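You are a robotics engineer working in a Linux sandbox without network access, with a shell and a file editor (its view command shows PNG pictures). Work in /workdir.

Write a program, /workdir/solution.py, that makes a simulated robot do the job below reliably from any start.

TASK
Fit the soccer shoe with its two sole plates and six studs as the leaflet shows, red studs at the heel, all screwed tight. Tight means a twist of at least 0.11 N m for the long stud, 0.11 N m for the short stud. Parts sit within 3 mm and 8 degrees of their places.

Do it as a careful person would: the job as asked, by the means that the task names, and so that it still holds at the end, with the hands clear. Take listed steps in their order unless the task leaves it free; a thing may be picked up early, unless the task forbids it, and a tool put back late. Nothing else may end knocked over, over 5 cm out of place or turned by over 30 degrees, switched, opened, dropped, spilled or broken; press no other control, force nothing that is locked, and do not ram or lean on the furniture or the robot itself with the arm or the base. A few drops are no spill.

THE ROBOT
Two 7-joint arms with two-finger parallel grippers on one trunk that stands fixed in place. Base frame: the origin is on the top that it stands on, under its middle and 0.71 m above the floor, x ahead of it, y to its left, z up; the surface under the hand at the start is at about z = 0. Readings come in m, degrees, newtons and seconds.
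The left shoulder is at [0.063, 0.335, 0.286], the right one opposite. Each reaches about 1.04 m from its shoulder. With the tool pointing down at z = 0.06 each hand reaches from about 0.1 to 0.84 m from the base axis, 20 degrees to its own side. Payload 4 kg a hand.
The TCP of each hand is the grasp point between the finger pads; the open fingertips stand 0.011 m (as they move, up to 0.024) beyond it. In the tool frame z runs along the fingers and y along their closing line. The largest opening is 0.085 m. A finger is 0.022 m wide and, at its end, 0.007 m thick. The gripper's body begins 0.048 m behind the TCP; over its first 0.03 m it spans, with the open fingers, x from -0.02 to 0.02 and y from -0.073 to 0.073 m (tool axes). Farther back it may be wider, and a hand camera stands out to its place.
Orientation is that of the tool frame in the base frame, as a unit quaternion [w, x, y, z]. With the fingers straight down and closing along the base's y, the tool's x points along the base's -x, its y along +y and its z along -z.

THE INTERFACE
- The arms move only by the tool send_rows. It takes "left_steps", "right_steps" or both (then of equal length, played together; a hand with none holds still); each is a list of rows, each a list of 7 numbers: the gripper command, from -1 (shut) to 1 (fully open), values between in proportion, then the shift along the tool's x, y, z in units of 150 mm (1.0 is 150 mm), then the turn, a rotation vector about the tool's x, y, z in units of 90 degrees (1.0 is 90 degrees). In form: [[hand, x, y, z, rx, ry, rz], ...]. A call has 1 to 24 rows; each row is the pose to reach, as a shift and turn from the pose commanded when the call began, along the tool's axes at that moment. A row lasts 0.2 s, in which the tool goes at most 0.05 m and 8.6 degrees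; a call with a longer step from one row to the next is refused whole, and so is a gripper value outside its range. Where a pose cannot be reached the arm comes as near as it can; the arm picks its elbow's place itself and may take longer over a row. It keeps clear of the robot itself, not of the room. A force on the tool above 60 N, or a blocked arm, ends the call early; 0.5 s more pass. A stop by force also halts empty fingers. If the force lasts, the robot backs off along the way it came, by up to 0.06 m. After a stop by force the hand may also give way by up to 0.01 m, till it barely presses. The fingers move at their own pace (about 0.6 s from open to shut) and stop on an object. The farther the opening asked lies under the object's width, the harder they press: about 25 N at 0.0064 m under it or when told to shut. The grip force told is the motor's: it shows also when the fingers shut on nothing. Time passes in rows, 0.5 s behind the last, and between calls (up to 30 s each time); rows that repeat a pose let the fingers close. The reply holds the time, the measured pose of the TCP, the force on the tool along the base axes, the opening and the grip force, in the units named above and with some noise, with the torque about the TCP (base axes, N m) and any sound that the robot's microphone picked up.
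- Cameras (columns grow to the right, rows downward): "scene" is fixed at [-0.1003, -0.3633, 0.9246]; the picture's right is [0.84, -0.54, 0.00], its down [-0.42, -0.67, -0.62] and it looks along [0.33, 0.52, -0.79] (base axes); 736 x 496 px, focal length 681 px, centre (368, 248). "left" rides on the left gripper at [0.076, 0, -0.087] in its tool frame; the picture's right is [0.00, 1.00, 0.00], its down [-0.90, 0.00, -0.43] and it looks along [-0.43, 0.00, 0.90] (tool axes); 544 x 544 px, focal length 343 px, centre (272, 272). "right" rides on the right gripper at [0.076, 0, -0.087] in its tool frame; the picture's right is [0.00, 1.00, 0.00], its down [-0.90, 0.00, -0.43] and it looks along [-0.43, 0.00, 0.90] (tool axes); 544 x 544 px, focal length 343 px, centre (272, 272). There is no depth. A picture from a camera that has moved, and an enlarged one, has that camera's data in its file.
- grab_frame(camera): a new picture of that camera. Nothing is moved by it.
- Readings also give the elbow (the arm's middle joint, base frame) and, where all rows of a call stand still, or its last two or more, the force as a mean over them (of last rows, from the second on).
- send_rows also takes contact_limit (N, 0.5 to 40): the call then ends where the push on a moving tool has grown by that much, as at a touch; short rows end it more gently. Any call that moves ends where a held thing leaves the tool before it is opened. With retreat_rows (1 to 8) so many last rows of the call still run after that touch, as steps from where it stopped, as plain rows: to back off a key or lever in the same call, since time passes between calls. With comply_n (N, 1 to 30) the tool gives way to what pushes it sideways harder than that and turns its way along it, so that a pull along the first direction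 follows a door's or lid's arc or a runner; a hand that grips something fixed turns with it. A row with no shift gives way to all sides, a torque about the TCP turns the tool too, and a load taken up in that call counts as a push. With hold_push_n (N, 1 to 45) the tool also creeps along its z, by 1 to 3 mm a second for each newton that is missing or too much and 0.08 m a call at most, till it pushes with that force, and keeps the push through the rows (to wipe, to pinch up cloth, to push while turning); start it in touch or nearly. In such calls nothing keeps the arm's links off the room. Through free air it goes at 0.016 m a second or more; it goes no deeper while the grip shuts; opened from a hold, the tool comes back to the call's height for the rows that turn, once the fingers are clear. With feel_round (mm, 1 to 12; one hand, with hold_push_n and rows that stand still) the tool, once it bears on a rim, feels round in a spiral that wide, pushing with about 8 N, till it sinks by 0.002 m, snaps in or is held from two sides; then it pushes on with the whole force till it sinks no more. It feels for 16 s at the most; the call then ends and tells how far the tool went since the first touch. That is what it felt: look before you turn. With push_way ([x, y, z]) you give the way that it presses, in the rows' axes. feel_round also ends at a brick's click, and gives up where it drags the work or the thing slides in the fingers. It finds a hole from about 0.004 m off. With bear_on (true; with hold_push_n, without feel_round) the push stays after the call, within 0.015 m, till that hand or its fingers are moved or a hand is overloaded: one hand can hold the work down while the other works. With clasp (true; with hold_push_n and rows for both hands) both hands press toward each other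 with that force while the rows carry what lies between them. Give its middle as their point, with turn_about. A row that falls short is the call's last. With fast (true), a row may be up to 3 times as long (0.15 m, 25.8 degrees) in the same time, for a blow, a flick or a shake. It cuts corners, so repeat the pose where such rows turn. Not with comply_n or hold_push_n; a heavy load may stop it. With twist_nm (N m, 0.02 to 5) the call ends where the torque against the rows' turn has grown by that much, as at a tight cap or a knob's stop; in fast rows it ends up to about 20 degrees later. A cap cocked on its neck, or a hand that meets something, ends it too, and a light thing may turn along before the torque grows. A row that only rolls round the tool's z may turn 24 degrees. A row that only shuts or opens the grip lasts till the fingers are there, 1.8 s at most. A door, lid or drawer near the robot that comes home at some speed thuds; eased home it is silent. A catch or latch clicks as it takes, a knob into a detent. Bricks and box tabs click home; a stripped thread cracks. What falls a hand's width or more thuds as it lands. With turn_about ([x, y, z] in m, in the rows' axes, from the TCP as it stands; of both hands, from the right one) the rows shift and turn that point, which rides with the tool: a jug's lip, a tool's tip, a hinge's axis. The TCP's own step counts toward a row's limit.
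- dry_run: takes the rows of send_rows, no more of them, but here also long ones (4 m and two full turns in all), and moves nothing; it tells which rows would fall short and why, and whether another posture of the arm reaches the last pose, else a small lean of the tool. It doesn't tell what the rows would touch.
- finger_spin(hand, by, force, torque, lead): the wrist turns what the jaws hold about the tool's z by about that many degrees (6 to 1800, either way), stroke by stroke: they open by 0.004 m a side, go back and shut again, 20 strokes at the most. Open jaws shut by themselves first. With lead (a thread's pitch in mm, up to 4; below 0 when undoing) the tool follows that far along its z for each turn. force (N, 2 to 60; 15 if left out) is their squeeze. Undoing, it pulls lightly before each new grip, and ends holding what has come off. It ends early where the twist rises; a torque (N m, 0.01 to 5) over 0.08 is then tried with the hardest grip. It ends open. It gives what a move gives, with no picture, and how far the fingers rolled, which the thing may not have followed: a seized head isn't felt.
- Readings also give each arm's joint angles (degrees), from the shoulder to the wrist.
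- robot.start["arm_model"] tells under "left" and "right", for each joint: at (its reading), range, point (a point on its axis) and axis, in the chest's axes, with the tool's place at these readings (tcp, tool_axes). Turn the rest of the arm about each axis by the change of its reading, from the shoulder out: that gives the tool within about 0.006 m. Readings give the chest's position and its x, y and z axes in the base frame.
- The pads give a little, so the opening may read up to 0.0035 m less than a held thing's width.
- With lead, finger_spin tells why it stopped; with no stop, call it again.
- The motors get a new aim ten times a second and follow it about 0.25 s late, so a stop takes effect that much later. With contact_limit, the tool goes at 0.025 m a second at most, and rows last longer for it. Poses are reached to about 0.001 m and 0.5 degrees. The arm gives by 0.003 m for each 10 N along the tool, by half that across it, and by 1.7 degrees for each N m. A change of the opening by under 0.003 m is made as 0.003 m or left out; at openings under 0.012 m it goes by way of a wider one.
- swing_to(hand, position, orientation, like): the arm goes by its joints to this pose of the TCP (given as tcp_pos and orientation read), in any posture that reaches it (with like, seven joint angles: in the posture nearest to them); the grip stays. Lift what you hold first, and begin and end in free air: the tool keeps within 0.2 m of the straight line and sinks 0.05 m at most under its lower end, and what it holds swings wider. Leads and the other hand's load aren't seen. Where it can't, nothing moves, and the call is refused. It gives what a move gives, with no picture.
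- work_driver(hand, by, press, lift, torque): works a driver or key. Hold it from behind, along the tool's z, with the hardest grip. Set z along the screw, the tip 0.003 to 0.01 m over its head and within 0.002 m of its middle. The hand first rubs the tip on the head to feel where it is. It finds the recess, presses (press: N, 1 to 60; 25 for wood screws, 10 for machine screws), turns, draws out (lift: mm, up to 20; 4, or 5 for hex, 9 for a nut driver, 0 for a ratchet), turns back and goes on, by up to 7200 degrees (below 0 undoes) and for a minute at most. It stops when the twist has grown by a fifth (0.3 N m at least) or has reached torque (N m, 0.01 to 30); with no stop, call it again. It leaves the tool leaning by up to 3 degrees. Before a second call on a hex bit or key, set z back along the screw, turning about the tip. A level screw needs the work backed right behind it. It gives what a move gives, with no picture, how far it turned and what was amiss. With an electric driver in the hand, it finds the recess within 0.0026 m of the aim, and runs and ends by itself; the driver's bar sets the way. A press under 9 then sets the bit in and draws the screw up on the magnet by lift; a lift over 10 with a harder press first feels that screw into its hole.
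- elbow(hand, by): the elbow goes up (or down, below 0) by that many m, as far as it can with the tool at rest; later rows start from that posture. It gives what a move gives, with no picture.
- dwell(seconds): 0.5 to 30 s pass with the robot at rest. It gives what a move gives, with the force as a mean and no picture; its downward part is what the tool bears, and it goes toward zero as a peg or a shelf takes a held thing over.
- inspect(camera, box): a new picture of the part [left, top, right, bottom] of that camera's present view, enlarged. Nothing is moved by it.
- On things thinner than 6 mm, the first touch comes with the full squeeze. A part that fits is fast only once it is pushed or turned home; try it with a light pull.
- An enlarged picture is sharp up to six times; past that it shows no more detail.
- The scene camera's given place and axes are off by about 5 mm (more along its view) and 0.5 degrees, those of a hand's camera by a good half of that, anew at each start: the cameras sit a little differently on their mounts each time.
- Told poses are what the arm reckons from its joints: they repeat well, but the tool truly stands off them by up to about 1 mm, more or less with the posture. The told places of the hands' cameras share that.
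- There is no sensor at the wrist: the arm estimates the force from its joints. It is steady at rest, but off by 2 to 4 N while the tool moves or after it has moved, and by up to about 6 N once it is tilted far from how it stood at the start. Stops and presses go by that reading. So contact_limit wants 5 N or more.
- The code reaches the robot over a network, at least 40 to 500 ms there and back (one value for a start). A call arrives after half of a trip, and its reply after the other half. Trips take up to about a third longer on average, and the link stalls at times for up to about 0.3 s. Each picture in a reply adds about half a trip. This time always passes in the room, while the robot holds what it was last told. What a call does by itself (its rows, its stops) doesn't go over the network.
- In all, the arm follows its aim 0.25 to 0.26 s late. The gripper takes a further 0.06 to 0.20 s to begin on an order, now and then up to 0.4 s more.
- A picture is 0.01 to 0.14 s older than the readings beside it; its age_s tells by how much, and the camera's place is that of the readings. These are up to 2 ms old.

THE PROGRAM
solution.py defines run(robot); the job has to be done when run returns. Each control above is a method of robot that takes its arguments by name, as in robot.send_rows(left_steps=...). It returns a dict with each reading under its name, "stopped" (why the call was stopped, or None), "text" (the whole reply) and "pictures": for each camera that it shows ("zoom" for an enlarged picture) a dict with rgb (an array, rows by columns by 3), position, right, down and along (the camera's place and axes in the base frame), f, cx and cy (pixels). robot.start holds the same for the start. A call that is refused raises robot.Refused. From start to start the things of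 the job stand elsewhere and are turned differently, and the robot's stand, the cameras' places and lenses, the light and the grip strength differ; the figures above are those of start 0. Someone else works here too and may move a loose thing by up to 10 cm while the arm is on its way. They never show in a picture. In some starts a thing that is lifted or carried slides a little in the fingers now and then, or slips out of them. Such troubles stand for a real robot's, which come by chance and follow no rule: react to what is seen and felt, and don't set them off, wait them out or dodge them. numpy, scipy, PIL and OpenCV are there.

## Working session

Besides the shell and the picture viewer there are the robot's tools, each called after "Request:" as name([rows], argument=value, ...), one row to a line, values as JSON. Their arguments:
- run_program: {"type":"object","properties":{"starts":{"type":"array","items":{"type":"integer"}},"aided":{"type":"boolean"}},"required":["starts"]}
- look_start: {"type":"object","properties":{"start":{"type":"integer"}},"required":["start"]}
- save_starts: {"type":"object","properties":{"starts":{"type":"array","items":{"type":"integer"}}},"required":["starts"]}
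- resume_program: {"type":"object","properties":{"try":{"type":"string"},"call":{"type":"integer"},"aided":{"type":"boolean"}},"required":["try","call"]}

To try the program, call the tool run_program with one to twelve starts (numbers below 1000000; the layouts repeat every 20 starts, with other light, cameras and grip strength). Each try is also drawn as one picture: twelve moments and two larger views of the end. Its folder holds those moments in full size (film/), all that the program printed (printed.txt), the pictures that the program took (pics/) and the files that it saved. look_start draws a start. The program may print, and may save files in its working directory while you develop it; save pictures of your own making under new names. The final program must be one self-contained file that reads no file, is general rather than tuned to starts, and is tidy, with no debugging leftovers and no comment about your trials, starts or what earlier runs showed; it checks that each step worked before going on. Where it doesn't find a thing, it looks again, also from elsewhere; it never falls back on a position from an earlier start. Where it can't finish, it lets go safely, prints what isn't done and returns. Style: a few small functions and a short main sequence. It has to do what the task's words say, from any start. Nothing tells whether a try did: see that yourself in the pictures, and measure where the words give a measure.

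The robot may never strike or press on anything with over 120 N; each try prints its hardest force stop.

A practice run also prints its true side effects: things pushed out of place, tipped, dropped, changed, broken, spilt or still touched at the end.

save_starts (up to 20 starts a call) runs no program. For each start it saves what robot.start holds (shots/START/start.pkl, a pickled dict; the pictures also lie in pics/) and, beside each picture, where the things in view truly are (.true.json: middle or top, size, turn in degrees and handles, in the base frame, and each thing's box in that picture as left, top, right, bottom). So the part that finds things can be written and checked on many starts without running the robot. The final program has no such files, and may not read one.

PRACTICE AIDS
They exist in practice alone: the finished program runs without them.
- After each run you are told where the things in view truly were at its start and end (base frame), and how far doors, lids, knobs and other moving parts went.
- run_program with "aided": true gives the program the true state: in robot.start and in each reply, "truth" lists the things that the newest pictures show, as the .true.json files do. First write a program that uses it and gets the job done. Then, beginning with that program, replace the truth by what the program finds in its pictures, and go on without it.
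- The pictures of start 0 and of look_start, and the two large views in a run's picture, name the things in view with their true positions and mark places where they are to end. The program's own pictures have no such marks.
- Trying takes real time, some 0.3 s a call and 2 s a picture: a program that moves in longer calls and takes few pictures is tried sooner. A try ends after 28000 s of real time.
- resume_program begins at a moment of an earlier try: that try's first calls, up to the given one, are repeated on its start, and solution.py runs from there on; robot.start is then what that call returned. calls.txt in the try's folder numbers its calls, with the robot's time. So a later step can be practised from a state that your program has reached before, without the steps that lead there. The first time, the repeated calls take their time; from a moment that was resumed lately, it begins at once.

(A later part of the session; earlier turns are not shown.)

Request:
run_program(starts=[32,33,34,35,36,37,38,39,52,53,54,55], aided=true)

```text
start 32: the program ran to its end; ended at 787 s after 406 calls; force stops 0; side effects: none; picture: runs/033_start32/film.png
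truly, at the start (base frame, m): heel plate middle [0.272, 0.315, 0.013], turned 150.0 degrees; clamped soccer shoe middle [0.292, 0.1, 0.086], turned -90.0 degrees; forefoot plate middle [0.287, -0.112, 0.013], turned -90.0 degrees; long stud middle [0.165, 0.205, 0.016], turned 86.0 degrees; long stud middle [0.106, 0.018, 0.008], turned -94.0 degrees; short stud middle [0.182, 0.25, 0.013], turned -90.0 degrees; short stud middle [0.116, 0.142, 0.007], turned 101.0 degrees; short stud middle [0.157, 0.094, 0.013], turned -155.0 degrees; short stud middle [0.135, -0.035, 0.013], turned -26.0 degrees; front short carton flap middle [0.475, -0.171, 0.145], turned to -0.0 degrees (shut 0.0, open 160.0); left long carton flap middle [0.628, -0.097, 0.15], turned to 0.0 degrees (shut 0.0, open 160.0); packing tape middle [0.631, -0.163, 0.147], its own corners [[0.407, -0.138, 0.106], [0.411, -0.21, 0.106], [0.855, -0.189, 0.106], [0.851, -0.117, 0.106]], 90% lying open; stud leaflet middle [0.561, 0.351, 0.264], turned -94.0 degrees; Tempo Run packing slip middle [0.643, -0.163, 0.126], its own corners [[0.506, -0.274, 0.126], [0.785, -0.267, 0.127], [0.78, -0.051, 0.127], [0.501, -0.059, 0.126]], 100% lying open; right long carton flap middle [0.634, -0.23, 0.15], turned to 0.0 degrees (shut 0.0, open 160.0); shipping carton middle [0.631, -0.163, 0.074], turned -87.0 degrees
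truly, at the end (base frame, m): heel plate middle [0.293, 0.199, 0.163], turned -90.0 degrees; clamped soccer shoe middle [0.292, 0.1, 0.086], turned -90.0 degrees; forefoot plate middle [0.293, 0.067, 0.163], turned -90.0 degrees; long stud middle [0.312, 0.212, 0.174], turned -175.0 degrees; long stud middle [0.272, 0.212, 0.174], turned -162.0 degrees; short stud middle [0.323, 0.036, 0.171], turned 129.0 degrees; short stud middle [0.268, 0.096, 0.171], turned -131.0 degrees; short stud middle [0.261, 0.036, 0.171], turned -28.0 degrees; short stud middle [0.316, 0.096, 0.171], turned 79.0 degrees; stud leaflet middle [0.561, 0.351, 0.264], turned -94.0 degrees; red t-shirt middle [0.174, 0.779, 0.04], its own corners (two of the hem, then the upper outer ends) [[0.255, 0.734, 0.006], [0.087, 0.709, 0.016], [0.11, 0.766, 0.005], [0.21, 0.779, 0.005]], the middle of its top edge [0.087, 0.839, 0.01], 19% lying open; shoe box lid middle [0.626, 0.336, 0.125], turned to -0.0 degrees (shut 0.0, open 165.0); front short carton flap middle [0.475, -0.171, 0.145], turned to -0.0 degrees (shut 0.0, open 160.0)
truly, parts that move: front short carton flap turns from 0 (shut) to 160 (open) degrees: -0 at the start, -0 to -0 on the way, -0 at the end; left long carton flap turns from 0 (shut) to 160 (open) degrees: 0 at the start, 0 to 0 on the way, 0 at the end; right long carton flap turns from 0 (shut) to 160 (open) degrees: 0 at the start, 0 to 0 on the way, 0 at the end; shoe box lid turns from 0 (shut) to 165 (open) degrees: -0 at the start, -0 to -0 on the way, -0 at the end
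#57 Setback: the heel plate is no longer where it was
#400 The shoe is fitted.

start 33: the program ran to its end; ended at 861 s after 423 calls; force stops 0; side effects: none; picture: runs/033_start33/film.png
truly, at the start (base frame, m): heel plate middle [0.388, 0.377, 0.013], turned 111.0 degrees; clamped soccer shoe middle [0.342, 0.15, 0.086], turned -90.0 degrees; forefoot plate middle [0.337, -0.062, 0.013], turned -90.0 degrees; long stud middle [0.245, 0.275, 0.016], turned 78.0 degrees; long stud middle [0.164, 0.05, 0.008], turned -95.0 degrees; short stud middle [0.181, 0.337, 0.013], turned -37.0 degrees; short stud middle [0.221, 0.221, 0.013], turned -109.0 degrees; short stud middle [0.162, 0.089, 0.007], turned 84.0 degrees; short stud middle [0.193, -0.024, 0.013], turned -25.0 degrees; front short carton flap middle [0.525, -0.121, 0.145], turned to -0.0 degrees (shut 0.0, open 160.0); stud leaflet middle [0.586, 0.399, 0.264], turned -93.0 degrees; left long carton flap middle [0.678, -0.047, 0.15], turned to 0.0 degrees (shut 0.0, open 160.0); cream work board middle [0.302, 0.15, 0.003], turned -90.0 degrees; packing tape middle [0.681, -0.113, 0.147], its own corners [[0.457, -0.088, 0.106], [0.461, -0.16, 0.106], [0.905, -0.139, 0.106], [0.901, -0.067, 0.106]], 90% lying open; shoe box lid middle [0.651, 0.384, 0.125], turned to -0.0 degrees (shut 0.0, open 165.0); Tempo Run packing slip middle [0.693, -0.113, 0.126], its own corners [[0.556, -0.224, 0.126], [0.835, -0.217, 0.127], [0.83, -0.001, 0.127], [0.551, -0.009, 0.126]], 100% lying open
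truly, at the end (base frame, m): heel plate middle [0.342, 0.248, 0.163], turned -90.0 degrees; clamped soccer shoe middle [0.342, 0.151, 0.086], turned -90.0 degrees; forefoot plate middle [0.342, 0.117, 0.163], turned -90.0 degrees; long stud middle [0.323, 0.263, 0.174], turned -101.0 degrees; long stud middle [0.363, 0.263, 0.174], turned 62.0 degrees; short stud middle [0.366, 0.147, 0.171], turned 133.0 degrees; short stud middle [0.311, 0.087, 0.171], turned -1.0 degrees; short stud middle [0.318, 0.147, 0.171], turned -178.0 degrees; short stud middle [0.373, 0.087, 0.171], turned 84.0 degrees; stud leaflet middle [0.586, 0.399, 0.264], turned -93.0 degrees; shoe box lid middle [0.651, 0.384, 0.125], turned to -0.0 degrees (shut 0.0, open 165.0)
truly, parts that move: front short carton flap turns from 0 (shut) to 160 (open) degrees: -0 at the start, -0 to -0 on the way, -0 at the end; left long carton flap turns from 0 (shut) to 160 (open) degrees: 0 at the start, 0 to 0 on the way, 0 at the end; shoe box lid turns from 0 (shut) to 165 (open) degrees: -0 at the start, -0 to -0 on the way, -0 at the end; right long carton flap turns from 0 (shut) to 160 (open) degrees: 0 at the start, 0 to 0 on the way, 0 at the end
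#55 Setback: the heel plate is no longer where it was
#423 The shoe is fitted.

start 34: the program ran to its end; ended at 690 s after 325 calls; force stops 0; side effects: none; picture: runs/033_start34/film.png
truly, at the start (base frame, m): heel plate middle [0.405, 0.161, 0.013], turned 175.0 degrees; clamped soccer shoe middle [0.342, -0.05, 0.086], turned -90.0 degrees; forefoot plate middle [0.337, -0.262, 0.013], turned -90.0 degrees; long stud middle [0.198, 0.052, 0.016], turned 100.0 degrees; long stud middle [0.197, -0.12, 0.016], turned -88.0 degrees; short stud middle [0.193, 0.093, 0.013], turned -42.0 degrees; short stud middle [0.219, 0.007, 0.013], turned -137.0 degrees; short stud middle [0.162, -0.092, 0.007], turned -96.0 degrees; short stud middle [0.184, -0.184, 0.013], turned 30.0 degrees; stud leaflet middle [0.57, 0.205, 0.264], turned -90.0 degrees; shoe box lid middle [0.636, 0.194, 0.125], turned to -0.0 degrees (shut 0.0, open 165.0); front short carton flap middle [0.525, -0.321, 0.145], turned to -0.0 degrees (shut 0.0, open 160.0); shoe box middle [0.635, 0.209, 0.064], turned -88.0 degrees; cream work board middle [0.302, -0.05, 0.003], turned -90.0 degrees
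truly, at the end (base frame, m): heel plate middle [0.343, 0.05, 0.163], turned -90.0 degrees; clamped soccer shoe middle [0.342, -0.048, 0.086], turned -90.0 degrees; forefoot plate middle [0.342, -0.082, 0.163], turned -90.0 degrees; long stud middle [0.322, 0.064, 0.174], turned -138.0 degrees; long stud middle [0.362, 0.064, 0.174], turned 167.0 degrees; short stud middle [0.311, -0.112, 0.171], turned 71.0 degrees; short stud middle [0.366, -0.052, 0.171], turned 133.0 degrees; short stud middle [0.318, -0.052, 0.171], turned 75.0 degrees; short stud middle [0.373, -0.112, 0.171], turned -161.0 degrees; red t-shirt middle [0.224, 0.629, 0.04], its own corners (two of the hem, then the upper outer ends) [[0.305, 0.584, 0.006], [0.137, 0.559, 0.016], [0.16, 0.616, 0.005], [0.26, 0.629, 0.005]], the middle of its top edge [0.137, 0.689, 0.01], 19% lying open; front short carton flap middle [0.525, -0.321, 0.145], turned to -0.0 degrees (shut 0.0, open 160.0); stud leaflet middle [0.57, 0.205, 0.264], turned -90.0 degrees; right long carton flap middle [0.684, -0.38, 0.15], turned to 0.0 degrees (shut 0.0, open 160.0)
truly, parts that move: shoe box lid turns from 0 (shut) to 165 (open) degrees: -0 at the start, -0 to -0 on the way, -0 at the end; front short carton flap turns from 0 (shut) to 160 (open) degrees: -0 at the start, -0 to -0 on the way, -0 at the end; right long carton flap turns from 0 (shut) to 160 (open) degrees: 0 at the start, 0 to 0 on the way, 0 at the end; left long carton flap turns from 0 (shut) to 160 (open) degrees: 0 at the start, 0 to 0 on the way, 0 at the end
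#325 The shoe is fitted.

start 35: the program ran to its end; ended at 620 s after 345 calls; force stops 0; side effects: none; picture: runs/033_start35/film.png
truly, at the start (base frame, m): heel plate middle [0.296, 0.237, 0.013], turned -45.0 degrees; clamped soccer shoe middle [0.292, 0.0, 0.086], turned -90.0 degrees; forefoot plate middle [0.263, -0.237, 0.013], turned -179.0 degrees; long stud middle [0.118, 0.068, 0.012], turned 18.0 degrees; long stud middle [0.192, -0.124, 0.016], turned 6.0 degrees; short stud middle [0.193, 0.187, 0.013], turned 96.0 degrees; short stud middle [0.186, 0.016, 0.013], turned 37.0 degrees; short stud middle [0.144, -0.055, 0.013], turned -55.0 degrees; short stud middle [0.111, -0.169, 0.007], turned -102.0 degrees; front short carton flap middle [0.475, -0.271, 0.145], turned to -0.0 degrees (shut 0.0, open 160.0); stud leaflet middle [0.544, 0.257, 0.264], turned -92.0 degrees; packing tape middle [0.631, -0.263, 0.147], its own corners [[0.407, -0.238, 0.106], [0.411, -0.31, 0.106], [0.855, -0.289, 0.106], [0.851, -0.217, 0.106]], 90% lying open; left long carton flap middle [0.628, -0.197, 0.15], turned to 0.0 degrees (shut 0.0, open 160.0); right long carton flap middle [0.634, -0.33, 0.15], turned to 0.0 degrees (shut 0.0, open 160.0); Tempo Run packing slip middle [0.643, -0.263, 0.126], its own corners [[0.506, -0.374, 0.126], [0.785, -0.367, 0.127], [0.78, -0.151, 0.127], [0.501, -0.159, 0.126]], 100% lying open; shoe box lid middle [0.609, 0.244, 0.125], turned to -0.0 degrees (shut 0.0, open 165.0)
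truly, at the end (base frame, m): heel plate middle [0.294, 0.097, 0.163], turned -91.0 degrees; clamped soccer shoe middle [0.293, -0.001, 0.086], turned -90.0 degrees; forefoot plate middle [0.293, -0.034, 0.163], turned -90.0 degrees; long stud middle [0.273, 0.111, 0.174], turned -152.0 degrees; long stud middle [0.313, 0.111, 0.174], turned -12.0 degrees; short stud middle [0.317, -0.005, 0.171], turned -144.0 degrees; short stud middle [0.324, -0.065, 0.171], turned 18.0 degrees; short stud middle [0.262, -0.065, 0.171], turned 178.0 degrees; short stud middle [0.269, -0.005, 0.171], turned 61.0 degrees; front short carton flap middle [0.475, -0.271, 0.145], turned to -0.0 degrees (shut 0.0, open 160.0); red t-shirt middle [0.174, 0.679, 0.04], its own corners (two of the hem, then the upper outer ends) [[0.255, 0.634, 0.006], [0.087, 0.609, 0.016], [0.11, 0.666, 0.005], [0.21, 0.679, 0.005]], the middle of its top edge [0.087, 0.739, 0.01], 19% lying open; stud leaflet middle [0.544, 0.257, 0.264], turned -92.0 degrees; right long carton flap middle [0.634, -0.33, 0.15], turned to 0.0 degrees (shut 0.0, open 160.0); packing tape middle [0.631, -0.263, 0.147], its own corners [[0.407, -0.238, 0.106], [0.411, -0.31, 0.106], [0.855, -0.289, 0.106], [0.851, -0.217, 0.106]], 90% lying open
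truly, parts that move: front short carton flap turns from 0 (shut) to 160 (open) degrees: -0 at the start, -0 to -0 on the way, -0 at the end; left long carton flap turns from 0 (shut) to 160 (open) degrees: 0 at the start, 0 to 0 on the way, 0 at the end; right long carton flap turns from 0 (shut) to 160 (open) degrees: 0 at the start, 0 to 0 on the way, 0 at the end; shoe box lid turns from 0 (shut) to 165 (open) degrees: -0 at the start, -0 to -0 on the way, -0 at the end
#345 The shoe is fitted.

start 36: the program ran to its end; ended at 575 s after 318 calls; force stops 0; side effects: none; picture: runs/033_start36/film.png
truly, at the start (base frame, m): heel plate middle [0.256, 0.221, 0.013], turned -154.0 degrees; clamped soccer shoe middle [0.292, 0.0, 0.086], turned -90.0 degrees; forefoot plate middle [0.27, -0.234, 0.013], turned -37.0 degrees; long stud middle [0.112, 0.111, 0.01], turned 145.0 degrees; long stud middle [0.144, -0.062, 0.016], turned 88.0 degrees; short stud middle [0.162, 0.134, 0.013], turned -50.0 degrees; short stud middle [0.166, 0.02, 0.013], turned 5.0 degrees; short stud middle [0.149, -0.021, 0.013], turned -38.0 degrees; short stud middle [0.164, -0.18, 0.013], turned -126.0 degrees; stud leaflet middle [0.558, 0.247, 0.264], turned -92.0 degrees; front short carton flap middle [0.475, -0.271, 0.145], turned to -0.0 degrees (shut 0.0, open 160.0); left long carton flap middle [0.628, -0.197, 0.15], turned to 0.0 degrees (shut 0.0, open 160.0); packing tape middle [0.631, -0.263, 0.147], its own corners [[0.407, -0.238, 0.106], [0.411, -0.31, 0.106], [0.855, -0.289, 0.106], [0.851, -0.217, 0.106]], 90% lying open; shoe box lid middle [0.623, 0.234, 0.125], turned to -0.0 degrees (shut 0.0, open 165.0); right long carton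 flap middle [0.634, -0.33, 0.15], turned to 0.0 degrees (shut 0.0, open 160.0); Tempo Run packing slip middle [0.643, -0.263, 0.126], its own corners [[0.506, -0.374, 0.126], [0.785, -0.367, 0.127], [0.78, -0.151, 0.127], [0.501, -0.159, 0.126]], 100% lying open
truly, at the end (base frame, m): heel plate middle [0.292, 0.098, 0.163], turned -90.0 degrees; clamped soccer shoe middle [0.291, 0.0, 0.086], turned -90.0 degrees; forefoot plate middle [0.292, -0.035, 0.163], turned -90.0 degrees; long stud middle [0.311, 0.112, 0.174], turned -90.0 degrees; long stud middle [0.271, 0.112, 0.174], turned -17.0 degrees; short stud middle [0.322, -0.064, 0.171], turned 76.0 degrees; short stud middle [0.315, -0.004, 0.171], turned 127.0 degrees; short stud middle [0.267, -0.004, 0.171], turned 43.0 degrees; short stud middle [0.26, -0.064, 0.171], turned 56.0 degrees; red t-shirt middle [0.174, 0.679, 0.04], its own corners (two of the hem, then the upper outer ends) [[0.255, 0.634, 0.006], [0.087, 0.609, 0.016], [0.11, 0.666, 0.005], [0.21, 0.679, 0.005]], the middle of its top edge [0.087, 0.739, 0.01], 19% lying open; front short carton flap middle [0.475, -0.271, 0.145], turned to -0.0 degrees (shut 0.0, open 160.0); stud leaflet middle [0.558, 0.247, 0.264], turned -92.0 degrees; right long carton flap middle [0.634, -0.33, 0.15], turned to 0.0 degrees (shut 0.0, open 160.0); packing tape middle [0.631, -0.263, 0.147], its own corners [[0.407, -0.238, 0.106], [0.411, -0.31, 0.106], [0.855, -0.289, 0.106], [0.851, -0.217, 0.106]], 90% lying open
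truly, parts that move: front short carton flap turns from 0 (shut) to 160 (open) degrees: -0 at the start, -0 to -0 on the way, -0 at the end; left long carton flap turns from 0 (shut) to 160 (open) degrees: 0 at the start, 0 to 0 on the way, 0 at the end; shoe box lid turns from 0 (shut) to 165 (open) degrees: -0 at the start, -0 to -0 on the way, -0 at the end; right long carton flap turns from 0 (shut) to 160 (open) degrees: 0 at the start, 0 to 0 on the way, 0 at the end
#318 The shoe is fitted.

start 37: the program ran to its end; ended at 3058 s after 1609 calls; force stops 0; side effects: stud on the floor; picture: runs/033_start37/film.png
truly, at the start (base frame, m): heel plate middle [0.361, 0.243, 0.013], turned -90.0 degrees; clamped soccer shoe middle [0.342, 0.0, 0.086], turned -90.0 degrees; forefoot plate middle [0.337, -0.212, 0.013], turned -90.0 degrees; long stud middle [0.167, 0.096, 0.012], turned 60.0 degrees; long stud middle [0.232, -0.09, 0.016], turned -90.0 degrees; short stud middle [0.205, 0.203, 0.013], turned 18.0 degrees; short stud middle [0.184, 0.019, 0.013], turned 172.0 degrees; short stud middle [0.178, -0.064, 0.013], turned -165.0 degrees; short stud middle [0.219, -0.126, 0.013], turned 159.0 degrees; stud leaflet middle [0.57, 0.254, 0.264], turned -95.0 degrees; front short carton flap middle [0.525, -0.271, 0.145], turned to -0.0 degrees (shut 0.0, open 160.0); shoe box lid middle [0.635, 0.238, 0.125], turned to -0.0 degrees (shut 0.0, open 165.0); cream work board middle [0.302, 0.0, 0.003], turned -90.0 degrees
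truly, at the end (base frame, m): heel plate middle [0.341, 0.098, 0.163], turned -90.0 degrees; clamped soccer shoe middle [0.342, 0.0, 0.086], turned -90.0 degrees; forefoot plate middle [0.342, -0.033, 0.163], turned -90.0 degrees; long stud middle [-0.032, 0.386, -0.7], turned -3.0 degrees; long stud middle [0.322, 0.112, 0.174], turned 45.0 degrees; short stud middle [0.205, 0.203, 0.013], turned 18.0 degrees; short stud middle [0.184, 0.019, 0.013], turned 172.0 degrees; short stud middle [0.178, -0.064, 0.013], turned -165.0 degrees; short stud middle [0.219, -0.126, 0.013], turned 159.0 degrees; red t-shirt middle [0.224, 0.679, 0.04], its own corners (two of the hem, then the upper outer ends) [[0.305, 0.634, 0.006], [0.137, 0.609, 0.016], [0.16, 0.666, 0.005], [0.26, 0.679, 0.005]], the middle of its top edge [0.137, 0.739, 0.01], 19% lying open; stud leaflet middle [0.592, 0.322, 0.264], turned -87.0 degrees
truly, parts that move: front short carton flap turns from 0 (shut) to 160 (open) degrees: -0 at the start, -0 to -0 on the way, -0 at the end; shoe box lid turns from 0 (shut) to 165 (open) degrees: -0 at the start, -0 to -0 on the way, -0 at the end; left long carton flap turns from 0 (shut) to 160 (open) degrees: 0 at the start, 0 to 0 on the way, 0 at the end; right long carton flap turns from 0 (shut) to 160 (open) degrees: 0 at the start, 0 to 0 on the way, 0 at the end
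#61 Setback: the heel plate slipped out of the fingers
#156 Setback: the red stud slipped out of the fingers
#305 Setback: no red stud was found
#418 Setback: no red stud was found
#543 Setback: no red stud was found
#658 Setback: no red stud was found
#774 Setback: no red stud was found
#921 Setback: no red stud was found
#1045 Setback: no red stud was found
#1160 Setback: no red stud was found
#1275 Setback: no red stud was found
#1396 Setback: no red stud was found
#1502 Setback: no red stud was found
#1603 Setback: no red stud was found
#1605 Not done: screwing a red stud on post 2, screwing a grey stud on post 3, screwing a grey stud on post 4, screwing a grey stud on post 5, screwing a grey stud on post 6

start 38: the program ran to its end; ended at 867 s after 435 calls; force stops 0; side effects: none; picture: runs/033_start38/film.png
truly, at the start (base frame, m): heel plate middle [0.304, 0.279, 0.013], turned 57.0 degrees; clamped soccer shoe middle [0.292, 0.05, 0.086], turned -90.0 degrees; forefoot plate middle [0.269, -0.187, 0.013], turned -17.0 degrees; long stud middle [0.144, 0.158, 0.016], turned 45.0 degrees; long stud middle [0.139, -0.038, 0.016], turned 84.0 degrees; short stud middle [0.158, 0.21, 0.013], turned 115.0 degrees; short stud middle [0.179, 0.12, 0.013], turned -143.0 degrees; short stud middle [0.11, 0.008, 0.007], turned 55.0 degrees; short stud middle [0.167, -0.12, 0.013], turned 163.0 degrees; stud leaflet middle [0.517, 0.297, 0.264], turned -90.0 degrees; shoe box lid middle [0.582, 0.286, 0.125], turned to -0.0 degrees (shut 0.0, open 165.0); front short carton flap middle [0.475, -0.221, 0.145], turned to -0.0 degrees (shut 0.0, open 160.0); shoe box middle [0.582, 0.301, 0.064], turned -88.0 degrees; left long carton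 flap middle [0.628, -0.147, 0.15], turned to 0.0 degrees (shut 0.0, open 160.0); packing tape middle [0.631, -0.213, 0.147], its own corners [[0.407, -0.188, 0.106], [0.411, -0.26, 0.106], [0.855, -0.239, 0.106], [0.851, -0.167, 0.106]], 90% lying open; Tempo Run packing slip middle [0.643, -0.213, 0.126], its own corners [[0.506, -0.324, 0.126], [0.785, -0.317, 0.127], [0.78, -0.101, 0.127], [0.501, -0.109, 0.126]], 100% lying open
truly, at the end (base frame, m): heel plate middle [0.294, 0.149, 0.163], turned -90.0 degrees; clamped soccer shoe middle [0.293, 0.051, 0.086], turned -90.0 degrees; forefoot plate middle [0.293, 0.017, 0.163], turned -90.0 degrees; long stud middle [0.313, 0.163, 0.174], turned -178.0 degrees; long stud middle [0.273, 0.163, 0.174], turned -173.0 degrees; short stud middle [0.262, -0.013, 0.171], turned -137.0 degrees; short stud middle [0.317, 0.047, 0.171], turned -42.0 degrees; short stud middle [0.324, -0.013, 0.171], turned 169.0 degrees; short stud middle [0.269, 0.047, 0.171], turned -23.0 degrees; stud leaflet middle [0.517, 0.297, 0.264], turned -90.0 degrees; red t-shirt middle [0.174, 0.729, 0.04], its own corners (two of the hem, then the upper outer ends) [[0.255, 0.684, 0.006], [0.087, 0.659, 0.016], [0.11, 0.716, 0.005], [0.21, 0.729, 0.005]], the middle of its top edge [0.087, 0.789, 0.01], 19% lying open; shoe box lid middle [0.582, 0.286, 0.125], turned to -0.0 degrees (shut 0.0, open 165.0); right long carton flap middle [0.634, -0.28, 0.15], turned to 0.0 degrees (shut 0.0, open 160.0)
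truly, parts that move: shoe box lid turns from 0 (shut) to 165 (open) degrees: -0 at the start, -0 to -0 on the way, -0 at the end; front short carton flap turns from 0 (shut) to 160 (open) degrees: -0 at the start, -0 to -0 on the way, -0 at the end; left long carton flap turns from 0 (shut) to 160 (open) degrees: 0 at the start, 0 to 0 on the way, 0 at the end; right long carton flap turns from 0 (shut) to 160 (open) degrees: 0 at the start, 0 to 0 on the way, 0 at the end
#94 Setback: the forefoot plate slipped out of the fingers
#232 Setback: the grey stud is no longer where it was
#431 The shoe is fitted.

start 39: the program ran to its end; ended at 1001 s after 510 calls; force stops 0; side effects: none; picture: runs/033_start39/film.png
truly, at the start (base frame, m): heel plate middle [0.337, 0.265, 0.013], turned -90.0 degrees; clamped soccer shoe middle [0.342, 0.05, 0.086], turned -90.0 degrees; forefoot plate middle [0.336, -0.187, 0.013], turned 124.0 degrees; long stud middle [0.232, 0.14, 0.016], turned -90.0 degrees; long stud middle [0.181, -0.047, 0.016], turned -69.0 degrees; short stud middle [0.195, 0.157, 0.013], turned 147.0 degrees; short stud middle [0.167, 0.12, 0.007], turned -177.0 degrees; short stud middle [0.165, 0.015, 0.008], turned -85.0 degrees; short stud middle [0.2, -0.104, 0.013], turned 79.0 degrees; front short carton flap middle [0.525, -0.221, 0.145], turned to -0.0 degrees (shut 0.0, open 160.0); left long carton flap middle [0.678, -0.147, 0.15], turned to 0.0 degrees (shut 0.0, open 160.0); packing tape middle [0.681, -0.213, 0.147], its own corners [[0.457, -0.188, 0.106], [0.461, -0.26, 0.106], [0.905, -0.239, 0.106], [0.901, -0.167, 0.106]], 90% lying open; Tempo Run packing slip middle [0.693, -0.213, 0.126],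 its own corners [[0.556, -0.324, 0.126], [0.835, -0.317, 0.127], [0.83, -0.101, 0.127], [0.551, -0.109, 0.126]], 100% lying open; right long carton flap middle [0.684, -0.28, 0.15], turned to 0.0 degrees (shut 0.0, open 160.0); stud leaflet middle [0.564, 0.302, 0.264], turned -93.0 degrees; shipping carton middle [0.681, -0.213, 0.074], turned -87.0 degrees
truly, at the end (base frame, m): heel plate middle [0.342, 0.149, 0.163], turned -90.0 degrees; clamped soccer shoe middle [0.342, 0.05, 0.086], turned -90.0 degrees; forefoot plate middle [0.342, 0.017, 0.163], turned -90.0 degrees; long stud middle [0.322, 0.162, 0.174], turned 28.0 degrees; long stud middle [0.362, 0.162, 0.174], turned 90.0 degrees; short stud middle [0.373, -0.014, 0.171], turned -104.0 degrees; short stud middle [0.318, 0.046, 0.171], turned -65.0 degrees; short stud middle [0.311, -0.014, 0.171], turned -84.0 degrees; short stud middle [0.366, 0.046, 0.171], turned -104.0 degrees; stud leaflet middle [0.564, 0.302, 0.264], turned -93.0 degrees; red t-shirt middle [0.224, 0.729, 0.04], its own corners (two of the hem, then the upper outer ends) [[0.305, 0.684, 0.006], [0.137, 0.659, 0.016], [0.16, 0.716, 0.005], [0.26, 0.729, 0.005]], the middle of its top edge [0.137, 0.789, 0.01], 19% lying open; front short carton flap middle [0.525, -0.221, 0.145], turned to -0.0 degrees (shut 0.0, open 160.0); shoe box lid middle [0.63, 0.287, 0.125], turned to -0.0 degrees (shut 0.0, open 165.0)
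truly, parts that move: front short carton flap turns from 0 (shut) to 160 (open) degrees: -0 at the start, -0 to -0 on the way, -0 at the end; left long carton flap turns from 0 (shut) to 160 (open) degrees: 0 at the start, 0 to 0 on the way, 0 at the end; right long carton flap turns from 0 (shut) to 160 (open) degrees: 0 at the start, 0 to 0 on the way, 0 at the end; shoe box lid turns from 0 (shut) to 165 (open) degrees: -0 at the start, -0 to -0 on the way, -0 at the end
#417 Setback: the grey stud did not come to stand
#510 The shoe is fitted.

start 52: the program ran to its end; ended at 1665 s after 807 calls; force stops 0; side effects: none; picture: runs/033_start52/film.png
truly, at the start (base frame, m): heel plate middle [0.272, 0.315, 0.013], turned 150.0 degrees; clamped soccer shoe middle [0.292, 0.1, 0.086], turned -90.0 degrees; forefoot plate middle [0.287, -0.112, 0.013], turned -90.0 degrees; long stud middle [0.165, 0.205, 0.016], turned 86.0 degrees; long stud middle [0.106, 0.018, 0.008], turned -94.0 degrees; short stud middle [0.182, 0.25, 0.013], turned -90.0 degrees; short stud middle [0.116, 0.142, 0.007], turned 101.0 degrees; short stud middle [0.157, 0.094, 0.013], turned -155.0 degrees; short stud middle [0.135, -0.035, 0.013], turned -26.0 degrees; front short carton flap middle [0.475, -0.171, 0.145], turned to -0.0 degrees (shut 0.0, open 160.0); left long carton flap middle [0.628, -0.097, 0.15], turned to 0.0 degrees (shut 0.0, open 160.0); stud leaflet middle [0.561, 0.351, 0.264], turned -94.0 degrees; packing tape middle [0.631, -0.163, 0.147], its own corners [[0.407, -0.138, 0.106], [0.411, -0.21, 0.106], [0.855, -0.189, 0.106], [0.851, -0.117, 0.106]], 90% lying open; cream work board middle [0.252, 0.1, 0.003], turned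 -90.0 degrees; right long carton flap middle [0.634, -0.23, 0.15], turned to 0.0 degrees (shut 0.0, open 160.0); shipping carton middle [0.631, -0.163, 0.074], turned -87.0 degrees
truly, at the end (base frame, m): heel plate middle [0.292, 0.198, 0.163], turned -91.0 degrees; clamped soccer shoe middle [0.291, 0.1, 0.086], turned -90.0 degrees; forefoot plate middle [0.291, 0.067, 0.163], turned -90.0 degrees; long stud middle [0.272, 0.212, 0.174], turned -171.0 degrees; long stud middle [0.312, 0.212, 0.174], turned -175.0 degrees; short stud middle [0.322, 0.036, 0.171], turned -140.0 degrees; short stud middle [0.267, 0.097, 0.171], turned -131.0 degrees; short stud middle [0.26, 0.037, 0.171], turned -44.0 degrees; short stud middle [0.315, 0.096, 0.171], turned 89.0 degrees; stud leaflet middle [0.561, 0.351, 0.264], turned -94.0 degrees; red t-shirt middle [0.174, 0.779, 0.04], its own corners (two of the hem, then the upper outer ends) [[0.255, 0.734, 0.006], [0.087, 0.709, 0.016], [0.11, 0.766, 0.005], [0.21, 0.779, 0.005]], the middle of its top edge [0.087, 0.839, 0.01], 19% lying open; shoe box lid middle [0.626, 0.336, 0.125], turned to -0.0 degrees (shut 0.0, open 165.0); front short carton flap middle [0.475, -0.171, 0.145], turned to -0.0 degrees (shut 0.0, open 160.0)
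truly, parts that move: front short carton flap turns from 0 (shut) to 160 (open) degrees: -0 at the start, -0 to -0 on the way, -0 at the end; left long carton flap turns from 0 (shut) to 160 (open) degrees: 0 at the start, 0 to 0 on the way, 0 at the end; right long carton flap turns from 0 (shut) to 160 (open) degrees: 0 at the start, 0 to 0 on the way, 0 at the end; shoe box lid turns from 0 (shut) to 165 (open) degrees: -0 at the start, -0 to -0 on the way, -0 at the end
#63 Setback: the heel plate slipped out of the fingers
#350 Setback: the grey stud is no longer where it was
#470 Setback: the grey stud slipped out of the fingers
#531 Setback: the grey stud slipped out of the fingers
#629 Setback: the grey stud is no longer where it was
#803 The shoe is fitted.

start 53: the program ran to its end; ended at 719 s after 380 calls; force stops 0; side effects: none; picture: runs/033_start53/film.png
truly, at the start (base frame, m): heel plate middle [0.388, 0.377, 0.013], turned 111.0 degrees; clamped soccer shoe middle [0.342, 0.15, 0.086], turned -90.0 degrees; forefoot plate middle [0.337, -0.062, 0.013], turned -90.0 degrees; long stud middle [0.245, 0.275, 0.016], turned 78.0 degrees; long stud middle [0.164, 0.05, 0.008], turned -95.0 degrees; short stud middle [0.181, 0.337, 0.013], turned -37.0 degrees; short stud middle [0.221, 0.221, 0.013], turned -109.0 degrees; short stud middle [0.162, 0.089, 0.007], turned 84.0 degrees; short stud middle [0.193, -0.024, 0.013], turned -25.0 degrees; stud leaflet middle [0.586, 0.399, 0.264], turned -93.0 degrees; front short carton flap middle [0.525, -0.121, 0.145], turned to -0.0 degrees (shut 0.0, open 160.0); left long carton flap middle [0.678, -0.047, 0.15], turned to 0.0 degrees (shut 0.0, open 160.0); packing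 tape middle [0.681, -0.113, 0.147], its own corners [[0.457, -0.088, 0.106], [0.461, -0.16, 0.106], [0.905, -0.139, 0.106], [0.901, -0.067, 0.106]], 90% lying open; shoe box lid middle [0.651, 0.384, 0.125], turned to -0.0 degrees (shut 0.0, open 165.0); Tempo Run packing slip middle [0.693, -0.113, 0.126], its own corners [[0.556, -0.224, 0.126], [0.835, -0.217, 0.127], [0.83, -0.001, 0.127], [0.551, -0.009, 0.126]], 100% lying open; right long carton flap middle [0.684, -0.18, 0.15], turned to 0.0 degrees (shut 0.0, open 160.0)
truly, at the end (base frame, m): heel plate middle [0.342, 0.25, 0.163], turned -90.0 degrees; clamped soccer shoe middle [0.342, 0.152, 0.086], turned -90.0 degrees; forefoot plate middle [0.341, 0.118, 0.163], turned -90.0 degrees; long stud middle [0.322, 0.264, 0.174], turned -146.0 degrees; long stud middle [0.362, 0.264, 0.174], turned 61.0 degrees; short stud middle [0.366, 0.148, 0.171], turned 177.0 degrees; short stud middle [0.373, 0.088, 0.171], turned 11.0 degrees; short stud middle [0.318, 0.148, 0.171], turned -166.0 degrees; short stud middle [0.311, 0.088, 0.171], turned 89.0 degrees; stud leaflet middle [0.586, 0.399, 0.264], turned -93.0 degrees; shoe box lid middle [0.651, 0.384, 0.125], turned to -0.0 degrees (shut 0.0, open 165.0); red t-shirt middle [0.224, 0.829, 0.04], its own corners (two of the hem, then the upper outer ends) [[0.305, 0.784, 0.006], [0.137, 0.759, 0.016], [0.16, 0.816, 0.005], [0.26, 0.829, 0.005]], the middle of its top edge [0.137, 0.889, 0.01], 19% lying open
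truly, parts that move: front short carton flap turns from 0 (shut) to 160 (open) degrees: -0 at the start, -0 to -0 on the way, -0 at the end; left long carton flap turns from 0 (shut) to 160 (open) degrees: 0 at the start, 0 to 0 on the way, 0 at the end; shoe box lid turns from 0 (shut) to 165 (open) degrees: -0 at the start, -0 to -0 on the way, -0 at the end; right long carton flap turns from 0 (shut) to 160 (open) degrees: 0 at the start, 0 to 0 on the way, 0 at the end
#380 The shoe is fitted.

start 54: the program ran to its end; ended at 658 s after 325 calls; force stops 0; side effects: none; picture: runs/033_start54/film.png
truly, at the start (base frame, m): heel plate middle [0.405, 0.161, 0.013], turned 175.0 degrees; clamped soccer shoe middle [0.342, -0.05, 0.086], turned -90.0 degrees; forefoot plate middle [0.337, -0.262, 0.013], turned -90.0 degrees; long stud middle [0.198, 0.052, 0.016], turned 100.0 degrees; long stud middle [0.197, -0.12, 0.016], turned -88.0 degrees; short stud middle [0.193, 0.093, 0.013], turned -42.0 degrees; short stud middle [0.219, 0.007, 0.013], turned -137.0 degrees; short stud middle [0.162, -0.092, 0.007], turned -96.0 degrees; short stud middle [0.184, -0.184, 0.013], turned 30.0 degrees; front short carton flap middle [0.525, -0.321, 0.145], turned to -0.0 degrees (shut 0.0, open 160.0); stud leaflet middle [0.57, 0.205, 0.264], turned -90.0 degrees; left long carton flap middle [0.678, -0.247, 0.15], turned to 0.0 degrees (shut 0.0, open 160.0); packing tape middle [0.681, -0.313, 0.147], its own corners [[0.457, -0.288, 0.106], [0.461, -0.36, 0.106], [0.905, -0.339, 0.106], [0.901, -0.267, 0.106]], 90% lying open; shoe box lid middle [0.636, 0.194, 0.125], turned to -0.0 degrees (shut 0.0, open 165.0); right long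 carton flap middle [0.684, -0.38, 0.15], turned to 0.0 degrees (shut 0.0, open 160.0); Tempo Run packing slip middle [0.693, -0.313, 0.126], its own corners [[0.556, -0.424, 0.126], [0.835, -0.417, 0.127], [0.83, -0.201, 0.127], [0.551, -0.209, 0.126]], 100% lying open
truly, at the end (base frame, m): heel plate middle [0.342, 0.049, 0.163], turned -90.0 degrees; clamped soccer shoe middle [0.343, -0.05, 0.086], turned -90.0 degrees; forefoot plate middle [0.343, -0.083, 0.163], turned -90.0 degrees; long stud middle [0.323, 0.062, 0.174], turned -138.0 degrees; long stud middle [0.363, 0.062, 0.174], turned 168.0 degrees; short stud middle [0.374, -0.114, 0.171], turned 65.0 degrees; short stud middle [0.367, -0.054, 0.171], turned 131.0 degrees; short stud middle [0.319, -0.054, 0.171], turned 75.0 degrees; short stud middle [0.312, -0.114, 0.171], turned -168.0 degrees; stud leaflet middle [0.57, 0.205, 0.264], turned -90.0 degrees; right long carton flap middle [0.684, -0.38, 0.15], turned to 0.0 degrees (shut 0.0, open 160.0)
truly, parts that move: front short carton flap turns from 0 (shut) to 160 (open) degrees: -0 at the start, -0 to -0 on the way, -0 at the end; left long carton flap turns from 0 (shut) to 160 (open) degrees: 0 at the start, 0 to 0 on the way, 0 at the end; shoe box lid turns from 0 (shut) to 165 (open) degrees: -0 at the start, -0 to -0 on the way, -0 at the end; right long carton flap turns from 0 (shut) to 160 (open) degrees: 0 at the start, 0 to 0 on the way, 0 at the end
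#325 The shoe is fitted.

start 55: the program ran to its end; ended at 710 s after 344 calls; force stops 0; side effects: none; picture: runs/033_start55/film.png
truly, at the start (base frame, m): heel plate middle [0.296, 0.237, 0.013], turned -45.0 degrees; clamped soccer shoe middle [0.292, 0.0, 0.086], turned -90.0 degrees; forefoot plate middle [0.263, -0.237, 0.013], turned -179.0 degrees; long stud middle [0.118, 0.068, 0.012], turned 18.0 degrees; long stud middle [0.192, -0.124, 0.016], turned 6.0 degrees; short stud middle [0.193, 0.187, 0.013], turned 96.0 degrees; short stud middle [0.186, 0.016, 0.013], turned 37.0 degrees; short stud middle [0.144, -0.055, 0.013], turned -55.0 degrees; short stud middle [0.111, -0.169, 0.007], turned -102.0 degrees; stud leaflet middle [0.544, 0.257, 0.264], turned -92.0 degrees; front short carton flap middle [0.475, -0.271, 0.145], turned to -0.0 degrees (shut 0.0, open 160.0); shoe box lid middle [0.609, 0.244, 0.125], turned to -0.0 degrees (shut 0.0, open 165.0); cream work board middle [0.252, 0.0, 0.003], turned -90.0 degrees; left long carton flap middle [0.628, -0.197, 0.15], turned to 0.0 degrees (shut 0.0, open 160.0); packing tape middle [0.631, -0.263, 0.147], its own corners [[0.407, -0.238, 0.106], [0.411, -0.31, 0.106], [0.855, -0.289, 0.106], [0.851, -0.217, 0.106]], 90% lying open; shoe box middle [0.609, 0.259, 0.064], turned -89.0 degrees
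truly, at the end (base frame, m): heel plate middle [0.293, 0.098, 0.163], turned -91.0 degrees; clamped soccer shoe middle [0.292, 0.0, 0.086], turned -90.0 degrees; forefoot plate middle [0.291, -0.034, 0.163], turned -90.0 degrees; long stud middle [0.273, 0.112, 0.174], turned -152.0 degrees; long stud middle [0.313, 0.112, 0.174], turned -12.0 degrees; short stud middle [0.261, -0.064, 0.171], turned -142.0 degrees; short stud middle [0.323, -0.064, 0.171], turned 166.0 degrees; short stud middle [0.316, -0.004, 0.171], turned -172.0 degrees; short stud middle [0.268, -0.004, 0.171], turned 61.0 degrees; stud leaflet middle [0.544, 0.257, 0.264], turned -92.0 degrees; right long carton flap middle [0.634, -0.33, 0.15], turned to 0.0 degrees (shut 0.0, open 160.0)
truly, parts that move: front short carton flap turns from 0 (shut) to 160 (open) degrees: -0 at the start, -0 to -0 on the way, -0 at the end; shoe box lid turns from 0 (shut) to 165 (open) degrees: -0 at the start, -0 to -0 on the way, -0 at the end; left long carton flap turns from 0 (shut) to 160 (open) degrees: 0 at the start, 0 to 0 on the way, 0 at the end; right long carton flap turns from 0 (shut) to 160 (open) degrees: 0 at the start, 0 to 0 on the way, 0 at the end
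#344 The shoe is fitted.
```

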